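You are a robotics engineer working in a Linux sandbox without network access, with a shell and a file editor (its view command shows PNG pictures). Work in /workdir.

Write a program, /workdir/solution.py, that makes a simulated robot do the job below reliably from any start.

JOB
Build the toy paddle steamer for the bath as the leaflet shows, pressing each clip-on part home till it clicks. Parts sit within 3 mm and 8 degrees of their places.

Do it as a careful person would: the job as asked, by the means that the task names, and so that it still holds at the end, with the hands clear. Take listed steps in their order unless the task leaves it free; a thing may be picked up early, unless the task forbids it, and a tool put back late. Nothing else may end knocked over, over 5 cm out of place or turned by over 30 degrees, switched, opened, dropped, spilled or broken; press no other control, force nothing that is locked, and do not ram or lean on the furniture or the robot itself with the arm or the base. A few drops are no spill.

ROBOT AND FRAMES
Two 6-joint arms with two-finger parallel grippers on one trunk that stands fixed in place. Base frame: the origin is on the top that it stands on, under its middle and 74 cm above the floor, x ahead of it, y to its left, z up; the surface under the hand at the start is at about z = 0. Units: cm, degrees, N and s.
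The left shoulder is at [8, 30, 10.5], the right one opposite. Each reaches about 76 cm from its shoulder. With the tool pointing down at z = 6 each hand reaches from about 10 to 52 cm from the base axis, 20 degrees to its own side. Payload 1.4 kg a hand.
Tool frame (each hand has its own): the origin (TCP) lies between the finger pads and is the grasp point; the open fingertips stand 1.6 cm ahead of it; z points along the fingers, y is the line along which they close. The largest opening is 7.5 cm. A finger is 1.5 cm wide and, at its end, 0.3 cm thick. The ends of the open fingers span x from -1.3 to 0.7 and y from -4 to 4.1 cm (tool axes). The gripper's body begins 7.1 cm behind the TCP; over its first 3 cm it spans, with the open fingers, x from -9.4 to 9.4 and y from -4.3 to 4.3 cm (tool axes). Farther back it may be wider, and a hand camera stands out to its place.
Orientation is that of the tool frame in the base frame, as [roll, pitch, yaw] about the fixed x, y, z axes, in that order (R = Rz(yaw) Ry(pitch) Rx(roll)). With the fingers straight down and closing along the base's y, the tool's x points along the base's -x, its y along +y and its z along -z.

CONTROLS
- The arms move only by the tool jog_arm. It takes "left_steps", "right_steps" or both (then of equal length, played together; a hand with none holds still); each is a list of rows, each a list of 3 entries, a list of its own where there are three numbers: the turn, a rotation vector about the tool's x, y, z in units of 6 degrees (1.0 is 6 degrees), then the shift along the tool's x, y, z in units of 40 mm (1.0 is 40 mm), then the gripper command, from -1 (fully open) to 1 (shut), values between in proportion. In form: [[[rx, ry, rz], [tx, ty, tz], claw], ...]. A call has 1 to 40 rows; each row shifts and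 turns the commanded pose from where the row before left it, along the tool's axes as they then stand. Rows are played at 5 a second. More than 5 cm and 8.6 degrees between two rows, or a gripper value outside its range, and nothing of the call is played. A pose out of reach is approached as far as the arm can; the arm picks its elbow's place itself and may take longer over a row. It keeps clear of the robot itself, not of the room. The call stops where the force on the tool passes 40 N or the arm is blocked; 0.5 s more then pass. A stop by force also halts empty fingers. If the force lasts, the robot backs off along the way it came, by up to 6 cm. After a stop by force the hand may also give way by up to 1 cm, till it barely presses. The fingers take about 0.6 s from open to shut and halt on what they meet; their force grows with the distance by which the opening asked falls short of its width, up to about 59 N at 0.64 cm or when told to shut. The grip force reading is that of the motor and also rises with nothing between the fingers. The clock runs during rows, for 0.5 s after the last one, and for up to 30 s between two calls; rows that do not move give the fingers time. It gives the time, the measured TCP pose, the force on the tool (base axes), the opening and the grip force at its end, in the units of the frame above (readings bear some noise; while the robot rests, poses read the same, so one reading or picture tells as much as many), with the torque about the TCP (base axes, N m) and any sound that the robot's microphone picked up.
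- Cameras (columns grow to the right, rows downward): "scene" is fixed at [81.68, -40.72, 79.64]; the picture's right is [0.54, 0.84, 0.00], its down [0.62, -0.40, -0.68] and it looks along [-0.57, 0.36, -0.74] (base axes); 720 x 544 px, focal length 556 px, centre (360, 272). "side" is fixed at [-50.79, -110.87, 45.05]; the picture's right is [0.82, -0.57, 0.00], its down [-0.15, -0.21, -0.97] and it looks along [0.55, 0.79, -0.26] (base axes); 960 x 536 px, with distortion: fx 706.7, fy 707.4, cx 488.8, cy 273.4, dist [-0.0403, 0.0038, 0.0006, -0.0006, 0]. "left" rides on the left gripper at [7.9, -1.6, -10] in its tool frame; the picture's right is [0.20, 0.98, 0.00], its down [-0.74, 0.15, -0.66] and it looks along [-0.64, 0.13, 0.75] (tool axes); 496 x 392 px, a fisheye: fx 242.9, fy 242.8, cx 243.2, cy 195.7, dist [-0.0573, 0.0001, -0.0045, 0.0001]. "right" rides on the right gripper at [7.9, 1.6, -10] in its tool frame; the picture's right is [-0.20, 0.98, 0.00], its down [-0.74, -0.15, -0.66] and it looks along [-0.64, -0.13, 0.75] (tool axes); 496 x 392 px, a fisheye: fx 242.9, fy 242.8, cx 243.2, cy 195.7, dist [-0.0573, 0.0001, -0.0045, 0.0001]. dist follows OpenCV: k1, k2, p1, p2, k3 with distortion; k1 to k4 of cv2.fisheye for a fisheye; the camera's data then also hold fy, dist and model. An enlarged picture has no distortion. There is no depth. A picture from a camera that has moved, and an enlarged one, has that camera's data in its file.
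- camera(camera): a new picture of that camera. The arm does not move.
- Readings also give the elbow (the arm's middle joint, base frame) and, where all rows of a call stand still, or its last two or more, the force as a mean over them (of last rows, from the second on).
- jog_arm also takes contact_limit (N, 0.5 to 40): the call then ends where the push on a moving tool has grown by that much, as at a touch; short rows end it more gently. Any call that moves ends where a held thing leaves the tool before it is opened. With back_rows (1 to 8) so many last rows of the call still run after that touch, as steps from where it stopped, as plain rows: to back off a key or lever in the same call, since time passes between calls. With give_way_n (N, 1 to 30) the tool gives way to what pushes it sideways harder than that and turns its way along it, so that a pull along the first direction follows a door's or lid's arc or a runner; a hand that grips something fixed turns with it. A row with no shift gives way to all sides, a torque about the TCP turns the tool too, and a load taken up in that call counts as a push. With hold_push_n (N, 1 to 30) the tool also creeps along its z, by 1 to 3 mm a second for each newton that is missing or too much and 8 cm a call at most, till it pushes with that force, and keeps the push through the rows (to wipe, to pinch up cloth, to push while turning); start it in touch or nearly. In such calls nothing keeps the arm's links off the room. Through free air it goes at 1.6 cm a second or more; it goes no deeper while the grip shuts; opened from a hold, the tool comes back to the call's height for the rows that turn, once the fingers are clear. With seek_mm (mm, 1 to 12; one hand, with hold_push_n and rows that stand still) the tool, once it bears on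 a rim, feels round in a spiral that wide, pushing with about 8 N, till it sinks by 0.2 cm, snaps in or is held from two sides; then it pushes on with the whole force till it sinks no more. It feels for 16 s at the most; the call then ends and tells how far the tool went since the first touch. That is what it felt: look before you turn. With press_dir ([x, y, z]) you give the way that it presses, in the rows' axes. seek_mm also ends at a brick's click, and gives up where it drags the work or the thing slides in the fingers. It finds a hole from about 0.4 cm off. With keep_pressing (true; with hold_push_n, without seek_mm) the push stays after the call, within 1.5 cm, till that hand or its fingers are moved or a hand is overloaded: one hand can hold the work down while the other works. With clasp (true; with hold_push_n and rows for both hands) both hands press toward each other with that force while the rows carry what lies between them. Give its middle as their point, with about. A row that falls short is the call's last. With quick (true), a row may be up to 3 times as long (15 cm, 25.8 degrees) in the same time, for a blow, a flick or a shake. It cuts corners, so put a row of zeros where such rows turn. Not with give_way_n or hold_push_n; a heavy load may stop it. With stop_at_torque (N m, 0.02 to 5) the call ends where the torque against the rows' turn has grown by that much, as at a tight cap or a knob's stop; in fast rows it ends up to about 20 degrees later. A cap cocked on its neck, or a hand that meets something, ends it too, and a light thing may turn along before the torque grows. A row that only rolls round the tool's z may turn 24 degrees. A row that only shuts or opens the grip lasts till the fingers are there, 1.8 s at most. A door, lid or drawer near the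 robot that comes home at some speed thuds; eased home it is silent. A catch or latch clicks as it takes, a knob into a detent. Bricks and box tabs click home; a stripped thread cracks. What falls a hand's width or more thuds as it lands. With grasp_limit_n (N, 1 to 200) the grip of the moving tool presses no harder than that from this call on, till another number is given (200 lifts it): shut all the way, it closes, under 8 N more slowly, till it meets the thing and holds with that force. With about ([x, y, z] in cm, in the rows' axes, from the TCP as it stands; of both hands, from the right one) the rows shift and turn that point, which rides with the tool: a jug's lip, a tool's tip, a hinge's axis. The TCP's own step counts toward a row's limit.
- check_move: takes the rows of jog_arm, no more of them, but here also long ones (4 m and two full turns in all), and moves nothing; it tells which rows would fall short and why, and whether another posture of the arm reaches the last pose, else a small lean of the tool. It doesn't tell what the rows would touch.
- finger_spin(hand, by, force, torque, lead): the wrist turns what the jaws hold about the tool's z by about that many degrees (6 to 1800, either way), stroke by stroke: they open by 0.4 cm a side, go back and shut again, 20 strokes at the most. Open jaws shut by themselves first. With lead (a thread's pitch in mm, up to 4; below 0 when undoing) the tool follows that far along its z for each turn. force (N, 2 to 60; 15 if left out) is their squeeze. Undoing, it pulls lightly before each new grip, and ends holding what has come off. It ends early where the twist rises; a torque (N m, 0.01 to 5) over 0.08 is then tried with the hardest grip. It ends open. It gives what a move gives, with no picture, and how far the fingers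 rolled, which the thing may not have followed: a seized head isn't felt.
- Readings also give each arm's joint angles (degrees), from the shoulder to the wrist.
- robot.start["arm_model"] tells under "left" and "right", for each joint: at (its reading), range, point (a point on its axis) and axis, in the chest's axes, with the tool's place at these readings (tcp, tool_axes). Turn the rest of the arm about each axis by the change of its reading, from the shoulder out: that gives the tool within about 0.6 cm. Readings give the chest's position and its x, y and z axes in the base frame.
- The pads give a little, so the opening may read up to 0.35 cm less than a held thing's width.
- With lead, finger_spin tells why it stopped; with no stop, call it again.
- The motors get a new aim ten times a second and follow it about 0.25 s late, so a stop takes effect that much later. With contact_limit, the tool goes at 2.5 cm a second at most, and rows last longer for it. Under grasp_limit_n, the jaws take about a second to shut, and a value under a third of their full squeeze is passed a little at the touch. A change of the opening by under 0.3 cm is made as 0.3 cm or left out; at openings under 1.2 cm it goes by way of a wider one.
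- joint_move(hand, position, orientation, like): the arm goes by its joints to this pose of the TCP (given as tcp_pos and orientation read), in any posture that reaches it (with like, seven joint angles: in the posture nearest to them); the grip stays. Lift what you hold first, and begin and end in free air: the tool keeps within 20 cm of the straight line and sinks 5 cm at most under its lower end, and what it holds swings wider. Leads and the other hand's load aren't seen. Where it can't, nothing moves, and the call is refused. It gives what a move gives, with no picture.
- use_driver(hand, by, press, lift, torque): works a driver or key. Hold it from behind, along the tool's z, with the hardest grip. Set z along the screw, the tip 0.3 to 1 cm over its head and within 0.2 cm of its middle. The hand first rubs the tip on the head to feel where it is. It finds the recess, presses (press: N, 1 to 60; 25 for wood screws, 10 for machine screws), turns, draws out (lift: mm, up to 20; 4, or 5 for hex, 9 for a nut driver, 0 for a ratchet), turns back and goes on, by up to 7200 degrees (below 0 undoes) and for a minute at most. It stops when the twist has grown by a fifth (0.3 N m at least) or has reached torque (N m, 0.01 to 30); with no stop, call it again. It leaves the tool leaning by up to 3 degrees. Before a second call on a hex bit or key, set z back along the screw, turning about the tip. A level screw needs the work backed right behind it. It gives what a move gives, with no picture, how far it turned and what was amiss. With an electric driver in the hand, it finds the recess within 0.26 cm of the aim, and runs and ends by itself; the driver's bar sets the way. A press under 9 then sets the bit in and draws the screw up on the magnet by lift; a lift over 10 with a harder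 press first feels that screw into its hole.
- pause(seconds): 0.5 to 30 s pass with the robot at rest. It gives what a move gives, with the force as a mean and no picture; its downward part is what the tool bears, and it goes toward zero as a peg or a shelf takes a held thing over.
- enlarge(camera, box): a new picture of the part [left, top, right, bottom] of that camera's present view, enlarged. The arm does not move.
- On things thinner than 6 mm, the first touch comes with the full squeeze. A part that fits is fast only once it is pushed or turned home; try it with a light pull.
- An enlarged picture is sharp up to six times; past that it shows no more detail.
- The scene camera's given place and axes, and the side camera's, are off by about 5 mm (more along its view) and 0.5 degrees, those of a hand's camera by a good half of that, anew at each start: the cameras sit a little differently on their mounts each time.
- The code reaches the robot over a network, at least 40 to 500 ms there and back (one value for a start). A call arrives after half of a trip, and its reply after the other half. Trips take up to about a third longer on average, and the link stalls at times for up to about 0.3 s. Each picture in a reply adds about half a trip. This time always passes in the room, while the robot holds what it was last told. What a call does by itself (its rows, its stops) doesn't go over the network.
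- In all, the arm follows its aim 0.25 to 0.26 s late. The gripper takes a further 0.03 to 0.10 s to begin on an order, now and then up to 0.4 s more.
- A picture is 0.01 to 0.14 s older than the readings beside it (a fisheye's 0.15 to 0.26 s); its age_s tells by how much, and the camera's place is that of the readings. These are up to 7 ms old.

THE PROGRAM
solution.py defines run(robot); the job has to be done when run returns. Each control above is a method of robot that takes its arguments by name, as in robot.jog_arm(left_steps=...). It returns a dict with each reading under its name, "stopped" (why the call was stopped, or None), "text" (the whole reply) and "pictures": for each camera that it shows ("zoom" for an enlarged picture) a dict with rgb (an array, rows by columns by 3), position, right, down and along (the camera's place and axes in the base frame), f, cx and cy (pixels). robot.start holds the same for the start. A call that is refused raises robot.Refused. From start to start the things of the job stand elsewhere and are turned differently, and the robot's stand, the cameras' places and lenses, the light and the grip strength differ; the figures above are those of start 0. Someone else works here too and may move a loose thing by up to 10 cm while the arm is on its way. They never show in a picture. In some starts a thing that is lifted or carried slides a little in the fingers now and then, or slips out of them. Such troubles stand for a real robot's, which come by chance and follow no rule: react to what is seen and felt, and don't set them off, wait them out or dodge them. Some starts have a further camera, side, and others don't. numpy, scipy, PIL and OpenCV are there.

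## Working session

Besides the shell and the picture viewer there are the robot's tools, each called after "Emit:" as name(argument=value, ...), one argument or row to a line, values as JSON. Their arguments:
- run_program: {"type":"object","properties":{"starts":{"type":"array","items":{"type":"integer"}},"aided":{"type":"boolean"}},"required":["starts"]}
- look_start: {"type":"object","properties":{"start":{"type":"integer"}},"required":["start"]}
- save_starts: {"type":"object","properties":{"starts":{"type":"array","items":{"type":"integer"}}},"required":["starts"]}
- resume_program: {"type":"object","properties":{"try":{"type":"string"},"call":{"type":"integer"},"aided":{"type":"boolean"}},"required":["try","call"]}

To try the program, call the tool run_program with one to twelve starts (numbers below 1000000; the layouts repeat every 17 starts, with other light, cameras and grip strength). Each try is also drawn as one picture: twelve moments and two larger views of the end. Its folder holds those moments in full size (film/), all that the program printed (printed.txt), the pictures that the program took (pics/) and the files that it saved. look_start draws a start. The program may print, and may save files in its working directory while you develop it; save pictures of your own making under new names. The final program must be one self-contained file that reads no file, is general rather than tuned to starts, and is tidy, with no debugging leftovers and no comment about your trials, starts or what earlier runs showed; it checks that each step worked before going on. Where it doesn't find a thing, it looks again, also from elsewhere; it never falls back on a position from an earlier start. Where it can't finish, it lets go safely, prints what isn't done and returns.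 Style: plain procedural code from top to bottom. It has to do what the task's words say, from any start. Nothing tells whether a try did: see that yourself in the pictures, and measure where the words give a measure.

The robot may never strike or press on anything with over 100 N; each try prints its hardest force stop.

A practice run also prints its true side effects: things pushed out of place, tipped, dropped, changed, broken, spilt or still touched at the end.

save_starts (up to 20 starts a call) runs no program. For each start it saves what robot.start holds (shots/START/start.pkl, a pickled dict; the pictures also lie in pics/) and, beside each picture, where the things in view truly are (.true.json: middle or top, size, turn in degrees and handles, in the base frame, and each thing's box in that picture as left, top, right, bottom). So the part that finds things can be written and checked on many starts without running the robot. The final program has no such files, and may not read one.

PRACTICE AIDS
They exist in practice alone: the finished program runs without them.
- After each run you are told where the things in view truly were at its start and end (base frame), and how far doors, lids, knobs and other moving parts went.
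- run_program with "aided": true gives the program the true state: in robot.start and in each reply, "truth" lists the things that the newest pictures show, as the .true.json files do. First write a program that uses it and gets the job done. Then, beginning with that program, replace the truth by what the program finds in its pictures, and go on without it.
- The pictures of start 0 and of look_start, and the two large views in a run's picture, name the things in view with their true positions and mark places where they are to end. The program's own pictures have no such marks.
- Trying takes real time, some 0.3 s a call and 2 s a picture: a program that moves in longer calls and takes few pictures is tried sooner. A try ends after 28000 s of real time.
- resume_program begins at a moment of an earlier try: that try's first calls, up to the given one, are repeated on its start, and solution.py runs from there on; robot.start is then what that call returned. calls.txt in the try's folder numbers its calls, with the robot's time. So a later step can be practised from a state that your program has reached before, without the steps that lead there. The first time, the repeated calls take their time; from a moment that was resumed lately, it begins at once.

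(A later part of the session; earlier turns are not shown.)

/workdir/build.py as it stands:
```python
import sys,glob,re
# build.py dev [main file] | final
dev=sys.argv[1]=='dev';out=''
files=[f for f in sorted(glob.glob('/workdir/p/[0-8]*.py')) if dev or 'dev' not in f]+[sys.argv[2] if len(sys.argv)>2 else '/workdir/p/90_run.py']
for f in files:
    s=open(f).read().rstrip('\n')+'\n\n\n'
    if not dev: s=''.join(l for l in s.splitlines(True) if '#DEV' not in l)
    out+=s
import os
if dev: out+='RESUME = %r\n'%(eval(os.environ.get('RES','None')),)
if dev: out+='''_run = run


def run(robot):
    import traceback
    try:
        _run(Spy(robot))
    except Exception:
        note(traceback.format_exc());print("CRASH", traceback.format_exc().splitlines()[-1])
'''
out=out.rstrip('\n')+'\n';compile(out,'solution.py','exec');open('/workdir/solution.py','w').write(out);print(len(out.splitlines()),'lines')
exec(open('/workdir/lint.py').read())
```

```bash
cd /workdir && ls && ls runs | tail -20 && wc -l p/*.py
```

```text
build.py
cmp.py
dev.py
e.py
e1.py
e2.py
ed32.py
final_038.py
final_039.py
fp.py
kd.py
kv.py
lg.sh
lint.py
m1.py
o1.txt
o2.txt
p
p_bak025
p_bak029
p_bak030
p_bak034
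p_bak034b
p_bak035
p_bak036pre
p_bak038
p_bak039
pics
pics.py
pn.sh
rep.py
runs
shapefit.py
shots
sm.py
solution.py
src
start0
t1.py
t10.py
t11.py
t12.py
t13.py
t14.py
t15.py
t16.py
t17.py
t18.py
t19.py
t19b.py
t2.py
t20.py
t21.py
t22.py
t23.py
t24.py
t25.py
t26.py
t27.py
t28.py
t3.py
t30.py
t31.py
t32.py
t33.py
t34.py
t35.py
t36.py
t37.py
t38.py
t39.py
t4.py
t40.py
t41.py
t42.py
t43.py
t44.py
t45.py
t46.py
t47.py
t5.py
t50.py
t51.py
t52.py
t53.py
t54.py
t55.py
t56.py
t57.py
t58.py
t59.py
t6.py
t60.py
t61.py
t62.py
t63.py
t64.py
t65.py
t66.py
t67.py
t7.py
t8.py
t9.py
tst.py
v
x
038_start649
038_start668
038_start688
038_start697
038_start716
038_start742
038_start760
039_start1015
039_start1033
039_start1051
039_start850
039_start868
039_start886
039_start905
039_start923
039_start941
039_start959
039_start978
039_start996
041_start1015
   100 p/00_head.py
   108 p/10_mesh.py
   164 p/20_shapes.py
    29 p/25_parts.py
   191 p/30_fit.py
   202 p/35_search.py
   168 p/40_arm.py
   216 p/45_room.py
   206 p/50_look.py
   346 p/55_survey.py
   242 p/60_grasp.py
   164 p/63_close.py
   248 p/65_hold.py
   240 p/70_seat.py
    55 p/75_drag.py
   123 p/78_moved.py
   176 p/80_job.py
    83 p/85_dev.py
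    45 p/90_run.py
  3106 total
```

```bash
cd /workdir && cat p/80_job.py p/78_moved.py p/90_run.py
```

```text
# ---------------------------------------------------------------- the job

def last_step(part):
    return [step for step in LEAFLET if step["kind"] == part["kind"]][-1]


def put_aside(world, part):
    """Moves a loose part to a free spot. Tells whether there was a way to try."""
    move = plan_move(world, part, last_step(part), True)
    if move:
        carry(world, move)
    return bool(move)


def lies_under(world, part, steps):
    """Tells whether a loose part lies where the part of one of these steps has to go, or beneath it."""
    points = apply(part["T"], skin(part["kind"])[:6000])[:, :2]
    return any(KDTree(apply(seat_of(world, step), skin(step["kind"])[:6000])[:, :2]).query(points)[0].min() < 0.4
               for step in steps)


def save_from_the_boat(world, step):
    """Moves the later parts aside that the growing boat would cover, or make hard to take."""
    for part in loose_parts(world):
        if part["T"] is not None and part["kind"] != step["kind"] and part["moves"] < 3:
            x, y, _ = apply(inv(world["boat"]), middle_of(part["kind"], part["T"]))
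            later = take_price(world, part, room(world, part, last_step(part))) if abs(x) < 18 and y > -12 else 0
            if (later > 3 and later > take_price(world, part, room(world, part)) + 1.2
                    or lies_under(world, part, LEAFLET[:LEAFLET.index(last_step(part))])):
                put_aside(world, part)


def clear_the_way(world, part, step, price):
    """Moves a loose part aside that keeps this one from being put on for less than the price. Tells if it did."""
    ends = middle_of(part["kind"], part["T"]), seat_of(world, step)[:3, 3]
    near = [(norm(ends - middle_of(p["kind"], p["T"])).min() - SHAPES[p["kind"]]["radius"], p)
            for p in loose_parts(world) if p is not part and p["moves"] < 3]
    near = [p for distance, p in sorted(near, key=lambda pair: pair[0])[:5] if distance < 13]
    for gone in [[p] for p in near] + [near]:
        rest = dict(world, parts=[p for p in world["parts"] if not any(p is other for other in gone)])
        freed = plan_move(rest, part, step)
        if freed and freed["price"] < price and any(put_aside(world, other) for other in gone):
            return True
    return False


def find_again(world, part):
    """Looks for a part whose place isn't known: round its last place first, then everywhere."""
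    kind, last = part["kind"], part["last"]
    note("FIND", kind, last)  #DEV
    part["last"] = None
    for choice in range(3 if last is not None else 0):
        if part["T"] is None:
            point = np.r_[last[:2], min(last[2], room(world)["layers"][cells(CORNER, CELLS, last)][0] + 1)]
            arm = view_from_above(world, point, 6, choice)
            for place in [point] + sightings(world, arm, kind, point):
                score, _, T = identify(world, arm, [kind], place, 1.5, True)
                if score > SURE:
                    part["T"] = T
                    return
                if score > FAINT:
                    world["leads"].append((score, kind, middle_of(kind, T)))
            follow_leads(world)
    if last is None:
        sort_out(world, part)
    for lookouts in (LOOKOUTS, MORE_LOOKOUTS):
        for arm in world["arms"].values():
            if part["T"] is None:
                survey(world, arm, lookouts, True)
                follow_leads(world)


def inspect(world, part, choice):
    """Finds the poses of a part and its neighbours anew, from a clear view."""
    kind, before = part["kind"], part["T"]
    point = middle_of(kind, before)
    arm = view_from_above(world, point, SHAPES[kind]["radius"], choice)
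    look_round(world, arm, point, part)
    part["T"] = None
    score, _, T = identify(world, arm, [kind], point, 1.2, True)
    part["T"] = T if score > GOOD else before
    look_at(world, arm, part, 0.5)


def candidates(world, step):
    """The loose parts that may serve for a step. Lost parts are looked for first."""
    for part in missing(world):
        if part["T"] is None and (part["last"] is not None or part["kind"] == step["kind"] and part["searches"] < 2):
            part["searches"] += part["last"] is None
            find_again(world, part)
    for part in loose_parts(world):
        if part["kind"] == step["kind"] == "ballast":
            right_side_up(world, part)
    blocking = [part for part in loose_parts(world) if lies_under(world, part, [step])]
    for part in blocking:
        if part["kind"] != step["kind"] and part["T"] is not None:
            put_aside(world, part)
    return ([part for part in blocking if part["kind"] == step["kind"] and part["T"] is not None]
            or [part for part in loose_parts(world) if part["kind"] == step["kind"]])


def look_over(world):
    """Tells whether the parts that only stand loose in or on the boat, and can be seen, are still in their places."""
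    note("STEP", 19, "look_over")  #DEV
    seated = [part for part in world["parts"] if part["seated"]]
    kinds = ("barrel", "ring") if any(part["kind"] == "deck" for part in seated) else ("motor", "ballast", "shaft")
    for part in seated:
        if part["kind"] in kinds:
            arm = view_from_above(world, middle_of(part["kind"], part["T"]), SHAPES[part["kind"]]["radius"])
            part["seated"] = is_on(world, arm, part, part["T"])
    return all(part["seated"] for part in seated)


def do_step(world, step):
    """Gets a part of the step's kind onto its seat, and home if it clips on. Gives that part, or nothing."""
    looks, seatings = 0, 0
    for _ in range(16):
        parts = candidates(world, step)
        moves = [plan_move(world, part, step) for part in parts]
        move = min(filter(None, moves), key=lambda move: move["price"], default=None)
        price = move["price"] if move else np.inf
        if price > 11 and any(clear_the_way(world, part, step, min(price - 3, 30)) for part in parts):
            continue
        if move:
            part = move["part"]
            carry(world, move)
            if part["seated"] and step["kind"] in CLIPS and not part["fast"]:
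                press_home(world, part)
                seatings += 1
                part["seated"] &= part["fast"] or seatings > 1
            if part["seated"]:
                return part
            if step["kind"] == "deck" and move["last"] and not look_over(world):
                return None
        elif looks == 6:
            return None
        else:
            note("NO PLAN", step["kind"])  #DEV
            if parts and not (looks % 2 and drag(world, parts[looks // 2 % len(parts)])):
                inspect(world, parts[looks // 2 % len(parts)], looks // 2)
            looks += 1
    return None


def due(world):
    """The leaflet's steps whose seats are still empty."""
    return [step for step in LEAFLET if not any(
        part["seated"] and part["kind"] == step["kind"] and norm((part["T"] - seat_of(world, step))[:2, 3]) < 1
        for part in world["parts"])]


def build(world):
    """Does the steps that are due in the leaflet's order, and stops at one that fails."""
    for step in due(world):
        k = LEAFLET.index(step)  #DEV
        if RESUME and not RESUME[1] <= k < RESUME[2]: continue  #DEV
        save(world, "w%02d%s.pkl" % (k, "b" * os.path.exists("w%02d.pkl" % k)))  #DEV
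        note("STEP", k, step["kind"], "rss", rss())  #DEV
        if step["kind"] in ("motor", "cabin", "guard"):
            save_from_the_boat(world, step)
        DEV["limit"] = DEV["call"] + 600 if "call" in DEV else 1e9  #DEV
        done = do_step(world, step)
        DEV["limit"] = 1e9  #DEV
        note("RESULT", step["kind"], bool(done), "fast", done and done["fast"], world["snap"])  #DEV
        if not done:
            return


def empty_hands(world):
    """Lifts the hands clear, and sets down what they hold."""
    for arm in world["arms"].values():
        rise_by(arm, 4)
        if arm["held"]:
            put_back(world, arm["move"])


# ---------------------------------------------------------------- finding the board again after someone has moved it

# Places on the outside of the hull where a fingertip may push, each with its outward direction.
FLANKS = np.array([[(13.09, 0, 2.6), (1, 0, 0)], [(-12.8, 0, 2.6), (-1, 0, 0)]]
                  + [[(x, 4.3 * side, 2.6), (0, side, 0)] for x in (-8, 6) for side in (1, -1)])


def board_move(world, arm):
    """The level move of the board with the boat that the hand's camera shows, or nothing."""
    middle, marks = world["boat"][:3, 3], landmarks_of(world)
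    view, found = hand_view(arm, middle, 36), []
    gx, gy = (cv2.GaussianBlur(g, (0, 0), 1.5) for g in edge_field(view["image"]))
    grid = np.moveaxis(np.mgrid[-12:12.1:0.4, -12:12.1:0.4, 0:1], 0, -1).reshape(-1, 3)
    for turn in np.radians(np.arange(-21, 22, 1.5)):
        M = nudge(HERE, np.r_[0, 0, turn, 0, 0, 0], middle)
        edges = edge_points(view, [(shape, M @ T) for shape, T in marks], (), 300)
        uv, double = project(view, edges["X"][:, None] + grid), (edges["across"] @ [1, 1j])[:, None] ** 2
        score = np.maximum(sample(gx, uv) * double.real + sample(gy, uv) * double.imag, 0)
        score = (score * in_picture(view, uv)).sum(0)
        found.append((score.max() / max(len(uv), 1), shift(*grid[score.argmax()]) @ M))
    prior, best = spread((0.3, 0.3, 2), (1, 1, 0.15)), dict(support=0, points=0)
    for _, M in sorted(found, key=lambda pair: -pair[0])[:5]:
        T = fit(view, marks, M, prior, 0.8, jaws(arm), middle, M, 400)["T"]
        best = max(best, fit(view, marks, T, prior, 0.1, jaws(arm), middle, M, 700, 1), key=lambda r: r["support"])
    note("board move support %.2f n %d" % (best["support"], best["points"]), best["points"] and difference(best["T"], HERE, middle))  #DEV
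    if best["points"]: show("board", view, [(s, best["T"] @ T) for s, T in marks], jaws(arm))  #DEV
    if best["support"] < 0.6 or best["points"] < 150:
        return None
    return nudge(HERE, difference(best["T"], HERE, middle) * (0, 0, 1, 1, 1, 0), middle)


def on_board(boat, kind, T, margin=0):
    """The share of a part that lies over the board."""
    return over_board(boat, apply(T, skin(kind)[:200]), margin).mean()


def move_board(world, M):
    """Moves the board and what is on it in the world's picture. What it has pushed or slid from under is forgotten."""
    before, after = world["boat"], M @ world["boat"]
    for part in world["parts"]:
        kind, T = part["kind"], part["T"]
        if T is not None and (part["seated"] or on_board(before, kind, T) > 0.9):
            part["T"] = M @ T
        elif T is not None and on_board(before, kind, T) + on_board(after, kind, T, 2) > 0:
            lose(part, T)
    for arm in world["arms"].values():
        arm["doubt"][8:11, 8:11] += np.diag([0.004, 0.2, 0.2]) ** 2
        if arm["held"] and on_board(before, arm["held"]["kind"], arm["move"]["start"]) > 0.5:
            arm["move"]["start"] = M @ arm["move"]["start"]
    far_edge = [(x, SHAPES["board"]["V"][:, 1].max(), 0) for x in (-22, 22)]
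    pushed = apply(inv(world["leaflet"]) @ after, far_edge)[:, 1].min()
    world.update(boat=after, leaflet=world["leaflet"] @ shift(0, max(pushed, 0), 0), leads=[])
    world["ground"] = fixed_heights(world)


def boat_move(world):
    """The move by which the boat is seen to lie off its place in the cradle."""
    boat, marks, middle = world["boat"], boat_marks(world), world["boat"][:3, 3]
    arm = view_from_above(world, middle, 12)
    view, prior, results = hand_view(arm, middle, 17), spread(4, 0.6), []
    for side in (0, 1, -1):
        for end in (0, 1, -1):
            M = boat @ pose(rx(9 * side) @ ry(-3 * end), 0.6 * np.array([end, side, bool(end or side)])) @ inv(boat)
            T = fit(view, marks, M, prior, 0.5, jaws(arm), middle, M, 400)["T"]
            results.append(fit(view, marks, T, prior, 0.1, jaws(arm), middle, M, 700, 1))
    best = max(results, key=lambda result: result["support"])
    note("boat move", [round(r["support"], 2) for r in results], np.degrees(difference(best["T"], HERE, middle)[:3]), difference(best["T"], HERE, middle)[3:])  #DEV
    show("boat", view, [(s, best["T"] @ T) for s, T in marks], jaws(arm))  #DEV
    return best["T"] if best["support"] > max(results[0]["support"] - 0.01, 0.45) else HERE


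def push_flank(world, M, point, outward):
    """Pushes with the fingertips on the boat, which lies off by M, till its flank is back at the point."""
    askew = dict(world, parts=[dict(part, T=M @ part["T"]) if part["seated"] else part for part in world["parts"]])
    way, ends, options = outward * (max((apply(M, point) - point) @ outward, 0) + 0.7), room(world), []
    for arm in world["arms"].values():
        for gap in (0.35, 0.8):
            tools = np.array([pose(R, point + gap * outward - R @ TIP) for R in pointing(arm, point)])
            prices = gap + sum(hand_prices(arm, field, poses, np.zeros(len(tools)), 4)
                               for field, poses in ((ends, tools), (room(askew), shift(*way) @ tools)))
            options.append((prices.min(), arm, tools[prices.argmin()]))
    price, arm, goal = min(options, key=lambda option: option[0])
    note("PUSH FLANK", point, outward, price, arm["hand"], goal[:3, 2])  #DEV
    if price < np.inf and hover(askew, arm, shift(*way) @ goal, 4, 0):
        locate(world, arm, hand_view(arm, point, 40), landmarks_of(world)[-1:], point)
        if come_down(arm, shift(*way + 3 * UP) @ goal) and not feel_down(arm, shift(*way) @ goal, 0, 0.6):
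            for left in np.linspace(way, -0.3 * outward, 6)[1:]:
                bear(arm, shift(*left) @ goal, point, -3 * outward)
                note("      flank", (tool(arm) - goal)[:3, 3], arm["force"])  #DEV
            bear(arm, shift(*way) @ goal)
        rise_by(arm, 6)


def back_in_cradle(world):
    """Pushes the hull off the cradle's blocks where a jolt has made it ride on them."""
    boat = world["boat"]
    points, outward = apply(boat, FLANKS[:, 0]), FLANKS[:, 1] @ boat[:3, :3].T
    pushes = np.zeros(len(FLANKS))
    for _ in range(6):
        M = boat_move(world)
        feet = points - 2.6 * UP
        out = ((apply(M, feet) - feet) * (outward + 0.5 * UP)).sum(1)
        note("   flanks out", out)  #DEV
        if out.max() < 0.45:
            return
        k = np.argmax(out - 0.3 * pushes)
        pushes[k] += 1
        push_flank(world, M, points[k], outward[k])


def find_board(world, arm):
    """Lifts the hand clear, and looks from on high for where the board has gone."""
    note("BOARD MOVED?")  #DEV
    rise_by(arm, max(22 - tool(arm)[2, 3], 1))
    for lean, roll in ((24, 0), (30, 50), (30, -50), (40, 0)):
        travel(world, arm, gaze(arm, world["boat"][:3, 3], 42, lean, 0, roll, 20))
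        M = board_move(world, arm)
        if M is not None:
            if not close_by(M @ world["boat"], world["boat"], 0.6, 1):
                move_board(world, M)
            return


def recover(world):
    """Puts things straight after the work was broken off."""
    if "astray" in world:
        find_board(world, world.pop("astray"))
    empty_hands(world)
    save(world, "wr.pkl")  #DEV
    back_in_cradle(world)
    for part in world["parts"]:
        if part["seated"] and part["kind"] in CLIPS and not part["fast"]:
            press_home(world, part)
    look_over(world)


def run(robot):
    world, tries, broken_off = {}, 3, False
    DEV["world"] = world; world["arms"] = {"left": dict(reply=robot.start)}  #DEV
    if RESUME: world = restore(robot, RESUME[0]); tries = 1  #DEV
    if RESUME: globals()["set_up"] = lambda *a: True  #DEV
    if not set_up(robot, world):
        print("Not done: the boat was not found, so nothing is built.")
        return
    while tries:
        try:
            if broken_off:
                recover(world)
            world["surveyed"] = world["surveyed"] or take_stock(world)
            if world["surveyed"] and due(world):
                build(world)
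                look_over(world)
            tries, broken_off = tries - 1, False
        except (BoardMoved, robot.Refused, ValueError) as trouble:
            print("Broken off:", trouble)
            import traceback; note(traceback.format_exc())  #DEV
            tries, broken_off = tries - (not isinstance(trouble, BoardMoved)), True
    world["alarms_left"] = 0
    if broken_off:
        empty_hands(world)
    save(world, "w19.pkl"); portrait(world)  #DEV
    for arm in world["arms"].values():
        travel(world, arm, own_side(arm, PARK))
    for step in due(world):
        print(f"Not done: the {step['kind']} is not on the {step['onto']}.")
    for part in world["parts"]:
        if part["seated"] and part["kind"] in CLIPS and not part["fast"]:
            print(f"Not sure: the {part['kind']} is in its place, but did not click.")
```

```bash
cd /workdir && ls runs/039_start850 runs/039_start850/film && cat runs/039_start850/printed.txt | tail -20; cat x/dev_main.py
```

```text
runs/039_start850:
calls.txt
film
film.png
pics
printed.txt
solution.py

runs/039_start850/film:
00_0s.png
01_45s.png
02_95s.png
03_171s.png
04_267s.png
05_438s.png
06_639s.png
07_787s.png
08_977s.png
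09_1270s.png
10_1572s.png
11_1887s.png
def run(robot):
    world = {}
    DEV["world"] = world; world["arms"] = {"left": dict(reply=robot.start)}
    if RESUME: world = restore(robot, RESUME[0])
    if not RESUME:
      world["ok"] = set_up(robot, world)
    if not world.get("ok", True):
        print("Not done: the boat was not found, so nothing is built.")
        return
    build(world)
    if not RESUME or RESUME[2] > 18:
      look_over(world)
    if len(due(world)) < 3:
      build(world)
    save(world, "w19.pkl")
    portrait(world)
    for arm in world["arms"].values():
        travel(world, arm, own_side(arm, PARK))
    for step in due(world):
        print(f"Not done: the {step['kind']} is not on the {step['onto']}.")
    for part in world["parts"]:
        if part["seated"] and part["kind"] in CLIPS and not part["fast"]:
            print(f"Not sure: the {part['kind']} is in its place, but did not click.")
```

```bash
cd /workdir && rm -f STOP && RES="('/workdir/v/w1015.pkl',10,11)" python build.py dev && grep -n "RESUME =" solution.py; sed -n 715,724p runs/039_start1015/calls.txt; cat p/85_dev.py
```

```text
3124 lines
3115:RESUME = ('/workdir/v/w1015.pkl', 10, 11)
715 924.5 s jog_arm
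716 925.7 s jog_arm
717 926.1 s enlarge
718 926.3 s enlarge
719 929.5 s check_move
720 934.0 s jog_arm
721 936.2 s jog_arm
722 936.6 s enlarge
723 937.1 s enlarge
724 939.6 s jog_arm
import pickle
np.set_printoptions(precision=2, suppress=True, linewidth=200)
DEV = dict(n=0, world=None, t0=time.time(), show=True)


def note(*a):
    w = DEV["world"]
    t = max(arm["reply"]["time_s"] for arm in w["arms"].values()) if w else 0
    with open("log.txt", "a") as f:
        print("%6.1f #%d c%.0f" % (t, DEV.get("call", 0), time.process_time()), *["%.2f" % x if isinstance(x, float) else x for x in a], file=f)


def rss():


def show(tag, view, bodies, others=()):
    if not DEV["show"]:
        return
    im = np.clip(view["image"] @ np.linalg.inv(OPPONENT).T, 0, 255).astype(np.uint8)
    if len(bodies):
        p = edge_points(view, bodies, others, 400)
        if len(p["uv"]):
            w, s = edge_peaks(view, p, 3)
            for uv, ok in zip(p["uv"] + .5, (s * np.exp(-.5 * (w / .8) ** 2)).sum(1) > .1):
                cv2.rectangle(im, (int(uv[0]), int(uv[1])), (int(uv[0]) + 1, int(uv[1]) + 1), (0, 255, 0) if ok else (255, 0, 255), -1)
    DEV["n"] += 1
    os.makedirs("d", exist_ok=True)
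    cv2.imwrite("d/%03d_%s.jpg" % (DEV["n"], tag), im[:, :, ::-1], [cv2.IMWRITE_JPEG_QUALITY, 85])
    note("   pic", DEV["n"], tag)


def keep(tag, view, others=(), **data):
    names = {id(s): k for k, s in SHAPES.items()}; names.update({id(FINGERS[1]): 1, id(FINGERS[-1]): -1, id(PALM): "palm"})
    os.makedirs("k", exist_ok=True); DEV["k"] = DEV.get("k", 0) + 1
    pickle.dump(dict(data, png=cv2.imencode(".png", DEV["rgb"])[1], view={k: v for k, v in view.items() if k != "image"}, call=DEV.get("call"),
                     others=[(names[id(s)], T) for s, T in others]), open("k/%03d_%s.pkl" % (DEV["k"], tag), "wb"))


def save(world, name="world.pkl"):
    robot = world["robot"]; world["call"] = DEV.get("call", 0); note("saved", name, "call", world["call"])
    for a in list(world["arms"].values()) + [world]: a["robot"] = None
    pickle.dump(world, open(name, "wb"))
    for a in list(world["arms"].values()) + [world]: a["robot"] = robot


def restore(robot, path):
    world = DEV["world"] = pickle.load(open(path, "rb"))
    world["robot"] = robot; robot.n = world.get("call", 0); world.setdefault("snap", 0); world.setdefault("alarms_left", 4); world.setdefault("leaflet", world["boat"] @ shift(*LEAFLET_FOOT)); world.setdefault("surveyed", True); world["ground"] = fixed_heights(world)
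    for a in world["arms"].values(): a["robot"] = robot; a["world"] = world; a.setdefault("adrift", False)
    for p in world["parts"]: p.setdefault("moves", 0); p.setdefault("last", None); p.setdefault("searches", 0); p.setdefault("fast", p["seated"] and p["kind"] in CLIPS); p["failed"] = 0
    for a in world["arms"].values():
        if a["adrift"] and world.get("rebuilt"): read(a, robot.start); a["aim"] = raised(a, a["q"], 0.5); a["opening"] = min(a["gap"], WIDEST); a["lag"] = np.zeros(6); steady(a)
    return world


class Spy:
    """Logs what is unusual in the replies and keeps the truth."""
    KNOWN = ("tcp_pos", "orientation", "wrist_", "finger_gap", "gripper_force", "joint", "elbow", "chest", "time_s", "of its own", "mean force", "stops so far")

    def __init__(self, robot):
        self.robot, self.start, self.Refused, self.n = robot, robot.start, robot.Refused, 0

    def __getattr__(self, name):
        def call(**k):
            r = getattr(self.robot, name)(**k)
            self.n += 1; DEV["call"] = self.n
            if self.n > DEV.get("limit", 1e9) or os.path.exists("/workdir/STOP") or os.path.exists("STOP"): raise RuntimeError("dev limit")
            if "truth" in r: DEV["truth"] = r["truth"]
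            odd = [l[:230] for l in r["text"].splitlines() if l.strip() and not l.startswith(("truth", "picture", "left_", "right_", "chest", "time_s", "stops so far")) and not any(x in l for x in ("cy of its own", "mean force", "joints allow")) and name != "check_move"]
            if odd: note("ODD", name, self.n, odd)
            return r
        return call


def portrait(world):
    point = apply(world["boat"], [0, 0, 8])
    for arm in world["arms"].values():
        q = gaze(arm, point, 32, 48, 0, 0, 15)
        if leeway(arm, q) > 0:
            make_way(world, arm); travel(world, arm, q, 0)
            view = hand_view(arm, point, 16)
            cv2.imwrite("end_%s.jpg" % arm["hand"], DEV["rgb"][:, :, ::-1])
```

Emit:
resume_program(
  try="039_start1015",
  call=721,
)

```text
start 1015: the program ran to its end; ended at 1448 s after 315 calls; force stops 0; side effects: none; picture: runs/042_start1015/film.png
truly, at the start (base frame, cm): ballast weight middle [38.5, 43.2, 1.7], turned -149.0 degrees; clockwork motor middle [53.3, 30.3, 3.2], turned 139.0 degrees; paddle shaft middle [43.4, 23.4, 3.5], turned -90.0 degrees; boat deck middle [23.4, 7.6, 2.1], turned -6.0 degrees; life ring middle [20.7, 20.6, 0.9], turned 154.0 degrees; life ring middle [20.0, 29.0, 0.4], turned -150.0 degrees; cargo barrel middle [34.5, 40.9, 2.2], turned 167.0 degrees; lookout basket middle [14.2, 19.9, 0.8], turned 7.0 degrees; winding knob middle [44.7, 31.5, 1.5], turned -117.0 degrees; boat cabin middle [49.9, -22.3, 2.9], turned -2.0 degrees; paddle guard middle [31.4, -19.5, 2.4], turned -90.0 degrees; boat funnel middle [39.2, -13.8, 1.9], turned 134.0 degrees; boat funnel middle [35.6, -19.6, 1.9], turned 131.0 degrees; wheelhouse middle [41.1, -37.0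, 2.1], turned -173.0 degrees; wheelhouse roof middle [48.4, -28.6, 1.7], turned -83.0 degrees; boat mast middle [32.4, -30.5, 5.5], turned -90.0 degrees
truly, at the end (base frame, cm): paddle shaft middle [42.5, 3.1, 4.0], turned -90.0 degrees; boat deck middle [42.5, 2.6, 5.7], turned -90.0 degrees; life ring middle [20.6, 20.6, 0.9], turned 154.0 degrees; life ring middle [20.0, 29.0, 0.4], turned -150.0 degrees; cargo barrel middle [42.5, -4.3, 6.6], turned -50.0 degrees; lookout basket middle [14.2, 19.9, 0.8], turned 7.0 degrees; winding knob middle [42.3, 9.5, 7.1], turned 88.0 degrees; boat cabin middle [42.5, 2.2, 7.3], turned -90.0 degrees; paddle guard middle [48.0, 3.1, 6.8], turned 90.0 degrees; boat funnel middle [39.2, -13.8, 1.9], turned 134.0 degrees; paddle guard middle [37.0, 3.1, 6.8], turned 90.0 degrees; boat funnel middle [35.2, -19.1, 1.9], turned 146.0 degrees; wheelhouse middle [41.1, -37.1, 2.1], turned -176.0 degrees; wheelhouse roof middle [48.4, -28.6, 1.7], turned -83.0 degrees; boat mast middle [42.5, -6.9, 9.9], turned -58.0 degrees; boat pennant middle [33.3, 26.8, 1.4], turned 96.0 degrees
Broken off: the boat does not sit in its cradle as it did
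Broken off: the boat does not sit in its cradle as it did
Not done: the barrel is not on the deck.
Not done: the wheelhouse is not on the cabin.
Not done: the funnel is not on the cabin.
Not done: the funnel is not on the cabin.
Not done: the ring is not on the guard.
Not done: the ring is not on the guard.
Not done: the roof is not on the wheelhouse.
Not done: the basket is not on the mast.
Not done: the flag is not on the mast.
```

```bash
cd /workdir && ls runs/042_start1015 && cut -c1-200 runs/042_start1015/log.txt | head -150
```

```text
calls.txt
d
end_left.jpg
end_right.jpg
film
film.png
k
log.txt
pics
printed.txt
solution.py
w10.pkl
w10b.pkl
w19.pkl
wr.pkl
 937.9 #721 c1 saved w10.pkl call 721
 937.9 #721 c1 STEP 10 guard rss ['134564', '107884']
 937.9 #721 c3 plan guard take 2.01 (best 1.60) put 1.82 total 6.31 (seat best 1.25) h 1 g 1028 0.88 end 6 55 [29.1  2.1  0.9] 1.00
 937.9 #722 c3    allowed? every row is in reach
 937.9 #722 c3    hover 0.00 [2.39 2.81 3.   3.   3.   3.   3.   3.   3.   3.  ]
 937.9 #722 c3 travel right [-0.76 -1.05 36.59 71.39 27.28 38.99] 1 short 0.01 0.01 
 944.1 #725 c4 locate right reach 0.44 support 0.67 n 386 [ 0.37  0.07 -0.13] [-0.04 -0.05 -0.15] chi 5.5
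 944.1 #725 c4    pic 1 locate
 944.1 #726 c4 refit guard support 0.78 n 410 [ 0.51  1.65 -0.45] [-0.19  0.02  0.35]
 944.1 #726 c4    pic 2 refit_guard
 944.1 #726 c4    rested guard 0.10 0.59 free 0.78 depth 0.54%
 944.1 #726 c4    rested guard 3 0.73 free 0.78 depth 2.05%
 944.1 #726 c4    off [ 0.   -0.05  1.73] gap 0.46 spare 2.2 True
 947.4 #728 c4 refit guard support 0.83 n 445 [-3.23 -4.3  -0.83] [ 0.04 -0.12  0.16]
 947.4 #728 c4    pic 3 refit_guard
 947.4 #728 c4    rested guard 0.10 0.57 free 0.83 depth 0.18%
 947.4 #728 c4    rested guard 3 0.69 free 0.83 depth 1.74%
 947.4 #728 c4    off [-0.03  0.03 -0.33] gap 0.81 spare 2.2 True
 950.1 #730 c4       down 0.64 [0.06 0.16 0.9 ] [ 0.  -0.1  2. ]
 951.1 #731 c4       down 0.19 [0.03 0.16 0.4 ] [-0.1 -0.7  1.5]
 951.9 #732 c4       down 0.00 [0.06 0.17 0.2 ] [-0.7  0.2  1.2]
 952.7 #733 c4 at grasp [ 0.09  0.13 -0.03] [ 0.2 -0.1  1. ]
 959.7 #735 c4 closed gap 0.81 width 0.88 8.20 [-1.9  1.2  0.8]
 960.7 #737 c4 refit guard support 0.81 n 405 [0.18 0.66 0.41] [-0.01 -0.01 -0.09]
 960.7 #737 c4    pic 4 refit_guard
 960.7 #737 c4 grip off plan [ 0.5   0.02 -0.09] [-0.06 -0.02 -0.01]
 960.7 #737 c4    suited turn 0.01 gap 0.30 free 45.6
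 960.7 #737 c4    hover 0.00 [2.1  2.59 2.96 3.   3.   3.   3.   3.   3.   3.  ]
 960.7 #737 c4 travel right [ 65.2    5.95  31.98  14.23 -37.18  33.43] 8 short 0.01 0.01 
 968.8 #740 c4 locate right reach 0.44 support 0.77 n 384 [ 0.13 -0.18 -0.32] [-0.23  0.25  0.14] chi 12.1
 968.8 #740 c4    pic 5 locate
 968.8 #741 c5 refit guard support 0.85 n 405 [ 0.34 -0.64  0.14] [-0.01 -0.02  0.01]
 968.8 #741 c5    pic 6 refit_guard
 968.8 #741 c5    suited turn 0.01 gap 0.30 free 47.0
 972.7 #743 c5       down 0.86 [-0.04  0.02  0.88] [-0.4  0.9  1.8]
 973.5 #744 c5       down 0.61 [-0.02  0.05  0.67] [-0.5  0.   2.4]
 974.3 #745 c5       down 0.36 [-0.07 -0.02  0.32] [ 0.7 -0.1  2.1]
 975.1 #746 c5       down 0.11 [-0.1  -0.06  0.11] [-1.9  0.3  2.2]
 975.9 #747 c5       down -0.14 [-0.02 -0.02 -0.01] [-1.9 -0.9  4.2]
 976.7 #748 c5       down -0.39 [ 0.04 -0.   -0.04] [-2.1 -1.5  6.8]
 979.9 #752 c5 refit guard support 0.84 n 475 [ 0.17  0.44 -0.31] [-0.04  0.11  0.14]
 979.9 #752 c5    pic 7 refit_guard
 979.9 #752 c5    rested guard 0.10 0.65 free 0.84 depth 2.91%
 979.9 #752 c5    rested guard 3 0.69 free 0.84 depth 1.78%
 979.9 #752 c5 plan guard take 0.74 (best 0.74) put 1.25 total 1.98 (seat best 1.25) h 0 g 245 2.30 end 0 1 [37.23  0.94  5.26] 1.00
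 979.9 #752 c5 travel right [-85. -10.   5.  82.  -0.  -0.] 7 short 0.01 0.01 
 988.2 #754 c5    allowed? every row is in reach
 988.2 #754 c5    hover 0.00 [2.56 2.93 3.   3.   3.   3.   3.   3.   3.   3.  ]
 988.2 #754 c5 travel left [-52.63  20.5   -1.53  62.78  -3.84  26.37] 2 short 0.01 0.01 
 998.0 #758 c6 locate left reach 0.40 support 0.62 n 295 [ 0.15 -0.22 -0.12] [-0.08  0.08 -0.2 ] chi 5.9
 998.0 #758 c6    pic 8 locate
 998.0 #759 c6 refit guard support 0.79 n 487 [-0.17 -0.04 -0.01] [ 0.04 -0.36  0.12]
 998.0 #759 c6    pic 9 refit_guard
 998.0 #759 c6    rested guard 0.10 0.78 free 0.79 depth 0.72%
 998.0 #759 c6    off [-0.06  0.32  1.74] gap 0.41 spare 2.2 True
1001.1 #761 c6 refit guard support 0.79 n 480 [ 0.09 -0.31  0.01] [0.   0.02 0.05]
1001.1 #761 c6    pic 10 refit_guard
1001.1 #761 c6    rested guard 0.10 0.77 free 0.79 depth 0.60%
1001.1 #761 c6    off [-0.05 -0.03  0.09] gap 0.40 spare 2.2 True
1004.5 #763 c6       down 0.35 [-0.06  0.14  0.4 ] [ 0.1 -0.1  1.5]
1005.5 #764 c6       down 0.00 [-0.11  0.09  0.02] [0.7 1.4 1.7]
1005.5 #764 c6 at grasp [-0.11  0.09  0.02] [0.7 1.4 1.7]
1007.7 #766 c6 closed gap 2.24 width 2.30 56.50 [ 3.2 -3.1  7. ]
1008.7 #768 c6 refit guard support 0.83 n 421 [ 0.3   0.01 -0.44] [-0.01  0.14  0.02]
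1008.7 #768 c6    pic 11 refit_guard
1008.7 #768 c6 grip off plan [0.01 0.38 0.44] [0.01 0.02 0.03]
1008.7 #768 c6    suited turn 0.01 gap 0.30 free 14.9
1008.7 #768 c6    hover 0.50 [0.66 1.16 1.4  1.5  1.74 2.07 2.45 2.87 3.   3.  ]
1008.7 #768 c6 travel left [-44.88  33.77 -26.87  75.6   -5.59  47.95] 2 short 0.01 0.01 
1013.7 #771 c6 locate left reach 0.40 support 0.51 n 333 [ 0.13 -0.35 -0.03] [-0.08 -0.02 -0.01] chi 3.9
1013.7 #771 c7    pic 12 locate
1013.7 #771 c7    settled deck 0.39 n 228 [ 0.56 -0.27 -2.88] [-0.16 -0.01  0.06]
1013.7 #772 c7 refit guard support 0.82 n 421 [0.02 0.04 0.27] [-0.    0.04  0.03]
1013.7 #772 c7    pic 13 refit_guard
1013.7 #772 c7    suited turn 0.01 gap 0.30 free 15.2
1017.0 #774 c7 locate left reach 0.29 support 0.37 n 235 [-0.03 -0.32 -0.21] [ 0.07 -0.1  -0.15] chi 10.8
1017.0 #774 c7    pic 14 locate
1017.0 #774 c7 Traceback (most recent call last):
  File "solution.py", line 3095, in run
    build(world)
    ~~~~~^^^^^^^
  File "solution.py", line 2968, in build
    done = do_step(world, step)
  File "solution.py", line 2932, in do_step
    carry(world, move)
    ~~~~~^^^^^^^^^^^^^
  File "solution.py", line 2577, in carry
    elif fits and fit_on(world, move, end):
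                  ~~~~~~^^^^^^^^^^^^^^^^^^
  File "solution.py", line 2498, in fit_on
    seen = line_up(world, arm, step, end, aim) if fits else None
           ~~~~~~~^^^^^^^^^^^^^^^^^^^^^^^^^^^^
  File "solution.py", line 2430, in line_up
    move = look_at_boat(world, arm, base_of(world, step), point, max(8, SHAPES[kind]["radius"] + 4))
  File "solution.py", line 2097, in look_at_boat
    break_off(world, arm, "the boat does not sit in its cradle as it did")
    ~~~~~~~~~^^^^^^^^^^^^^^^^^^^^^^^^^^^^^^^^^^^^^^^^^^^^^^^^^^^^^^^^^^^^^
  File "solution.py", line 1192, in break_off
    raise BoardMoved(reason)
<run_path>.BoardMoved: the boat does not sit in its cradle as it did

1017.0 #774 c7 BOARD MOVED?
1020.7 #775 c7 travel left [-45.11  -5.9   -8.33  76.99   2.59  -5.85] 1 short 0.01 0.01 
1023.1 #777 c10 board move support 0.77 n 519 [-0.   -0.01  0.    0.21  0.17  0.02]
1023.1 #777 c10    pic 15 board
1027.2 #778 c10 PUT BACK guard 0.21
1027.2 #778 c10    hover 0.00 [2.1 2.6 3.  3.  3.  3.  3.  3.  3.  3. ]
1027.2 #778 c10 travel left [-73.25  -2.69  32.34  51.39  -3.12  15.6 ] 1 short 0.01 0.01 
1032.1 #781 c10 locate left reach 0.41 support 0.68 n 303 [ 0.28 -0.05  0.07] [-0.16 -0.05  0.12] chi 5.5
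1032.1 #781 c10    pic 16 locate
1032.1 #782 c10 refit guard support 0.81 n 432 [-2.08  0.09  0.02] [-0.    0.02 -0.35]
1032.1 #782 c10    pic 17 refit_guard
1032.1 #782 c10    suited turn 0.04 gap 0.30 free 36.1
1035.9 #784 c10       down 0.74 [-0.09  0.08  0.8 ] [0.4 1.  1.1]
1036.7 #785 c10       down 0.49 [-0.04  0.02  0.5 ] [ 0.1 -0.2  1.8]
1037.5 #786 c10       down 0.24 [-0.07 -0.    0.22] [ 1.1 -0.5  2.7]
1038.3 #787 c10       down -0.01 [-0.07  0.04 -0.  ] [0.  1.3 2. ]
1039.2 #788 c10       down -0.26 [-0.06  0.12 -0.15] [ 0.1 -0.2  5.5]
1042.7 #792 c10 refit guard support 0.79 n 484 [-0.75 -0.42 -0.02] [-0.03 -0.28  0.04]
1042.7 #792 c10    pic 18 refit_guard
1042.7 #792 c10    rested guard 0.10 0.77 free 0.79 depth -0.91%
1044.4 #793 c10 saved wr.pkl call 793
1044.4 #793 c11 travel right [-85. -10.   5.  82.  -0.  -0.] 1 short 0.01 0.01 
1045.8 #794 c11 travel left [-40.3   20.   -25.48  76.96  -0.23  -1.78] 2 short 0.01 0.01 
1050.7 #797 c11 locate left reach 0.44 support 0.71 n 521 [-0.2  -0.58  0.07] [ 0.04  0.15 -0.12] chi 16.5
1050.7 #797 c11    pic 19 locate
1050.7 #798 c11 boat move [np.float64(0.75), np.float64(0.51), np.float64(0.35), np.float64(0.75), np.float64(0.75), np.float64(0.75), np.float64(0.36), np.float64(0.33), np.float64(0.31)] [-0.91 -9.1
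1050.7 #798 c11    pic 20 boat
1050.7 #798 c11    flanks out [ 0.4   0.36  0.86 -0.25  0.87 -0.2 ]
1050.7 #798 c12 PUSH FLANK [46.51 -6.27  3.5 ] [ 1.   -0.07 -0.  ] inf left [-0.41  0.14 -0.9 ]
1050.7 #798 c12 travel left [-40.32  18.54 -22.93  75.33   0.04  -1.77] 1 short 0.01 0.01 
1053.4 #800 c12 locate left reach 0.27 support 0.73 n 531 [-0.01 -0.51 -0.12] [-0.05  0.03 -0.02] chi 16.3
1053.4 #800 c12    pic 21 locate
1053.4 #801 c12 boat move [np.float64(0.76), np.float64(0.77), np.float64(0.45), np.float64(0.77), np.float64(0.76), np.float64(0.77), np.float64(0.36), np.float64(0.37), np.float64(0.32)] [-0.87 -8.9
1053.4 #801 c12    pic 22 boat
1053.4 #801 c12    flanks out [ 0.48  0.32  0.91 -0.24  0.91 -0.2 ]
1053.4 #801 c13 PUSH FLANK [47.56  7.69  3.5 ] [ 1.   -0.07 -0.  ] 1.97 left [-0.02 -0.19 -0.98]
1053.4 #801 c13    hover 0.00 [1.64 1.94 2.31 2.6  2.9  3.   3.   3.   3.   3.  ]
1053.4 #801 c13 travel left [-16.52  37.81 -28.64  74.83 -11.35 -93.86] 2 short 0.01 0.01 
1062.2 #804 c13 locate left reach 0.40 support 0.80 n 590 [0.1  0.03 0.  ] [-0.05 -0.31 -0.01] chi 7.8
1062.2 #804 c13    pic 23 locate
1065.9 #806 c13       down 2.61 [-0.04 -0.11  2.6 ] [ 6.1 -1.9  0.5]
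1067.1 #807 c13       down 2.01 [-0.07 -0.11  2.01] [ 6.5 -1.4  1.3]
1068.3 #808 c13       down 1.41 [-0.04 -0.06  1.52] [ 4.2 -1.4  1.2]
1069.5 #809 c13       down 0.81 [ 0.01 -0.08  0.98] [ 3.8 -1.2  1.2]
1070.7 #810 c13       down 0.21 [-0.01 -0.03  0.37] [ 3.5 -2.   1. ]
1071.5 #811 c13       down 0.00 [ 0.   -0.03  0.22] [ 3.4 -0.6  0.9]
1073.7 #812 c13       flank [-0.63  0.22 -0.1 ] [ 6.8 -2.1  1.5]
1074.5 #813 c13       flank [-0.69  0.2  -0.14] [ 7.4 -1.8  0.8]
1075.2 #814 c13       flank [-0.74  0.19 -0.14] [ 8.1 -2.5  1.8]
```

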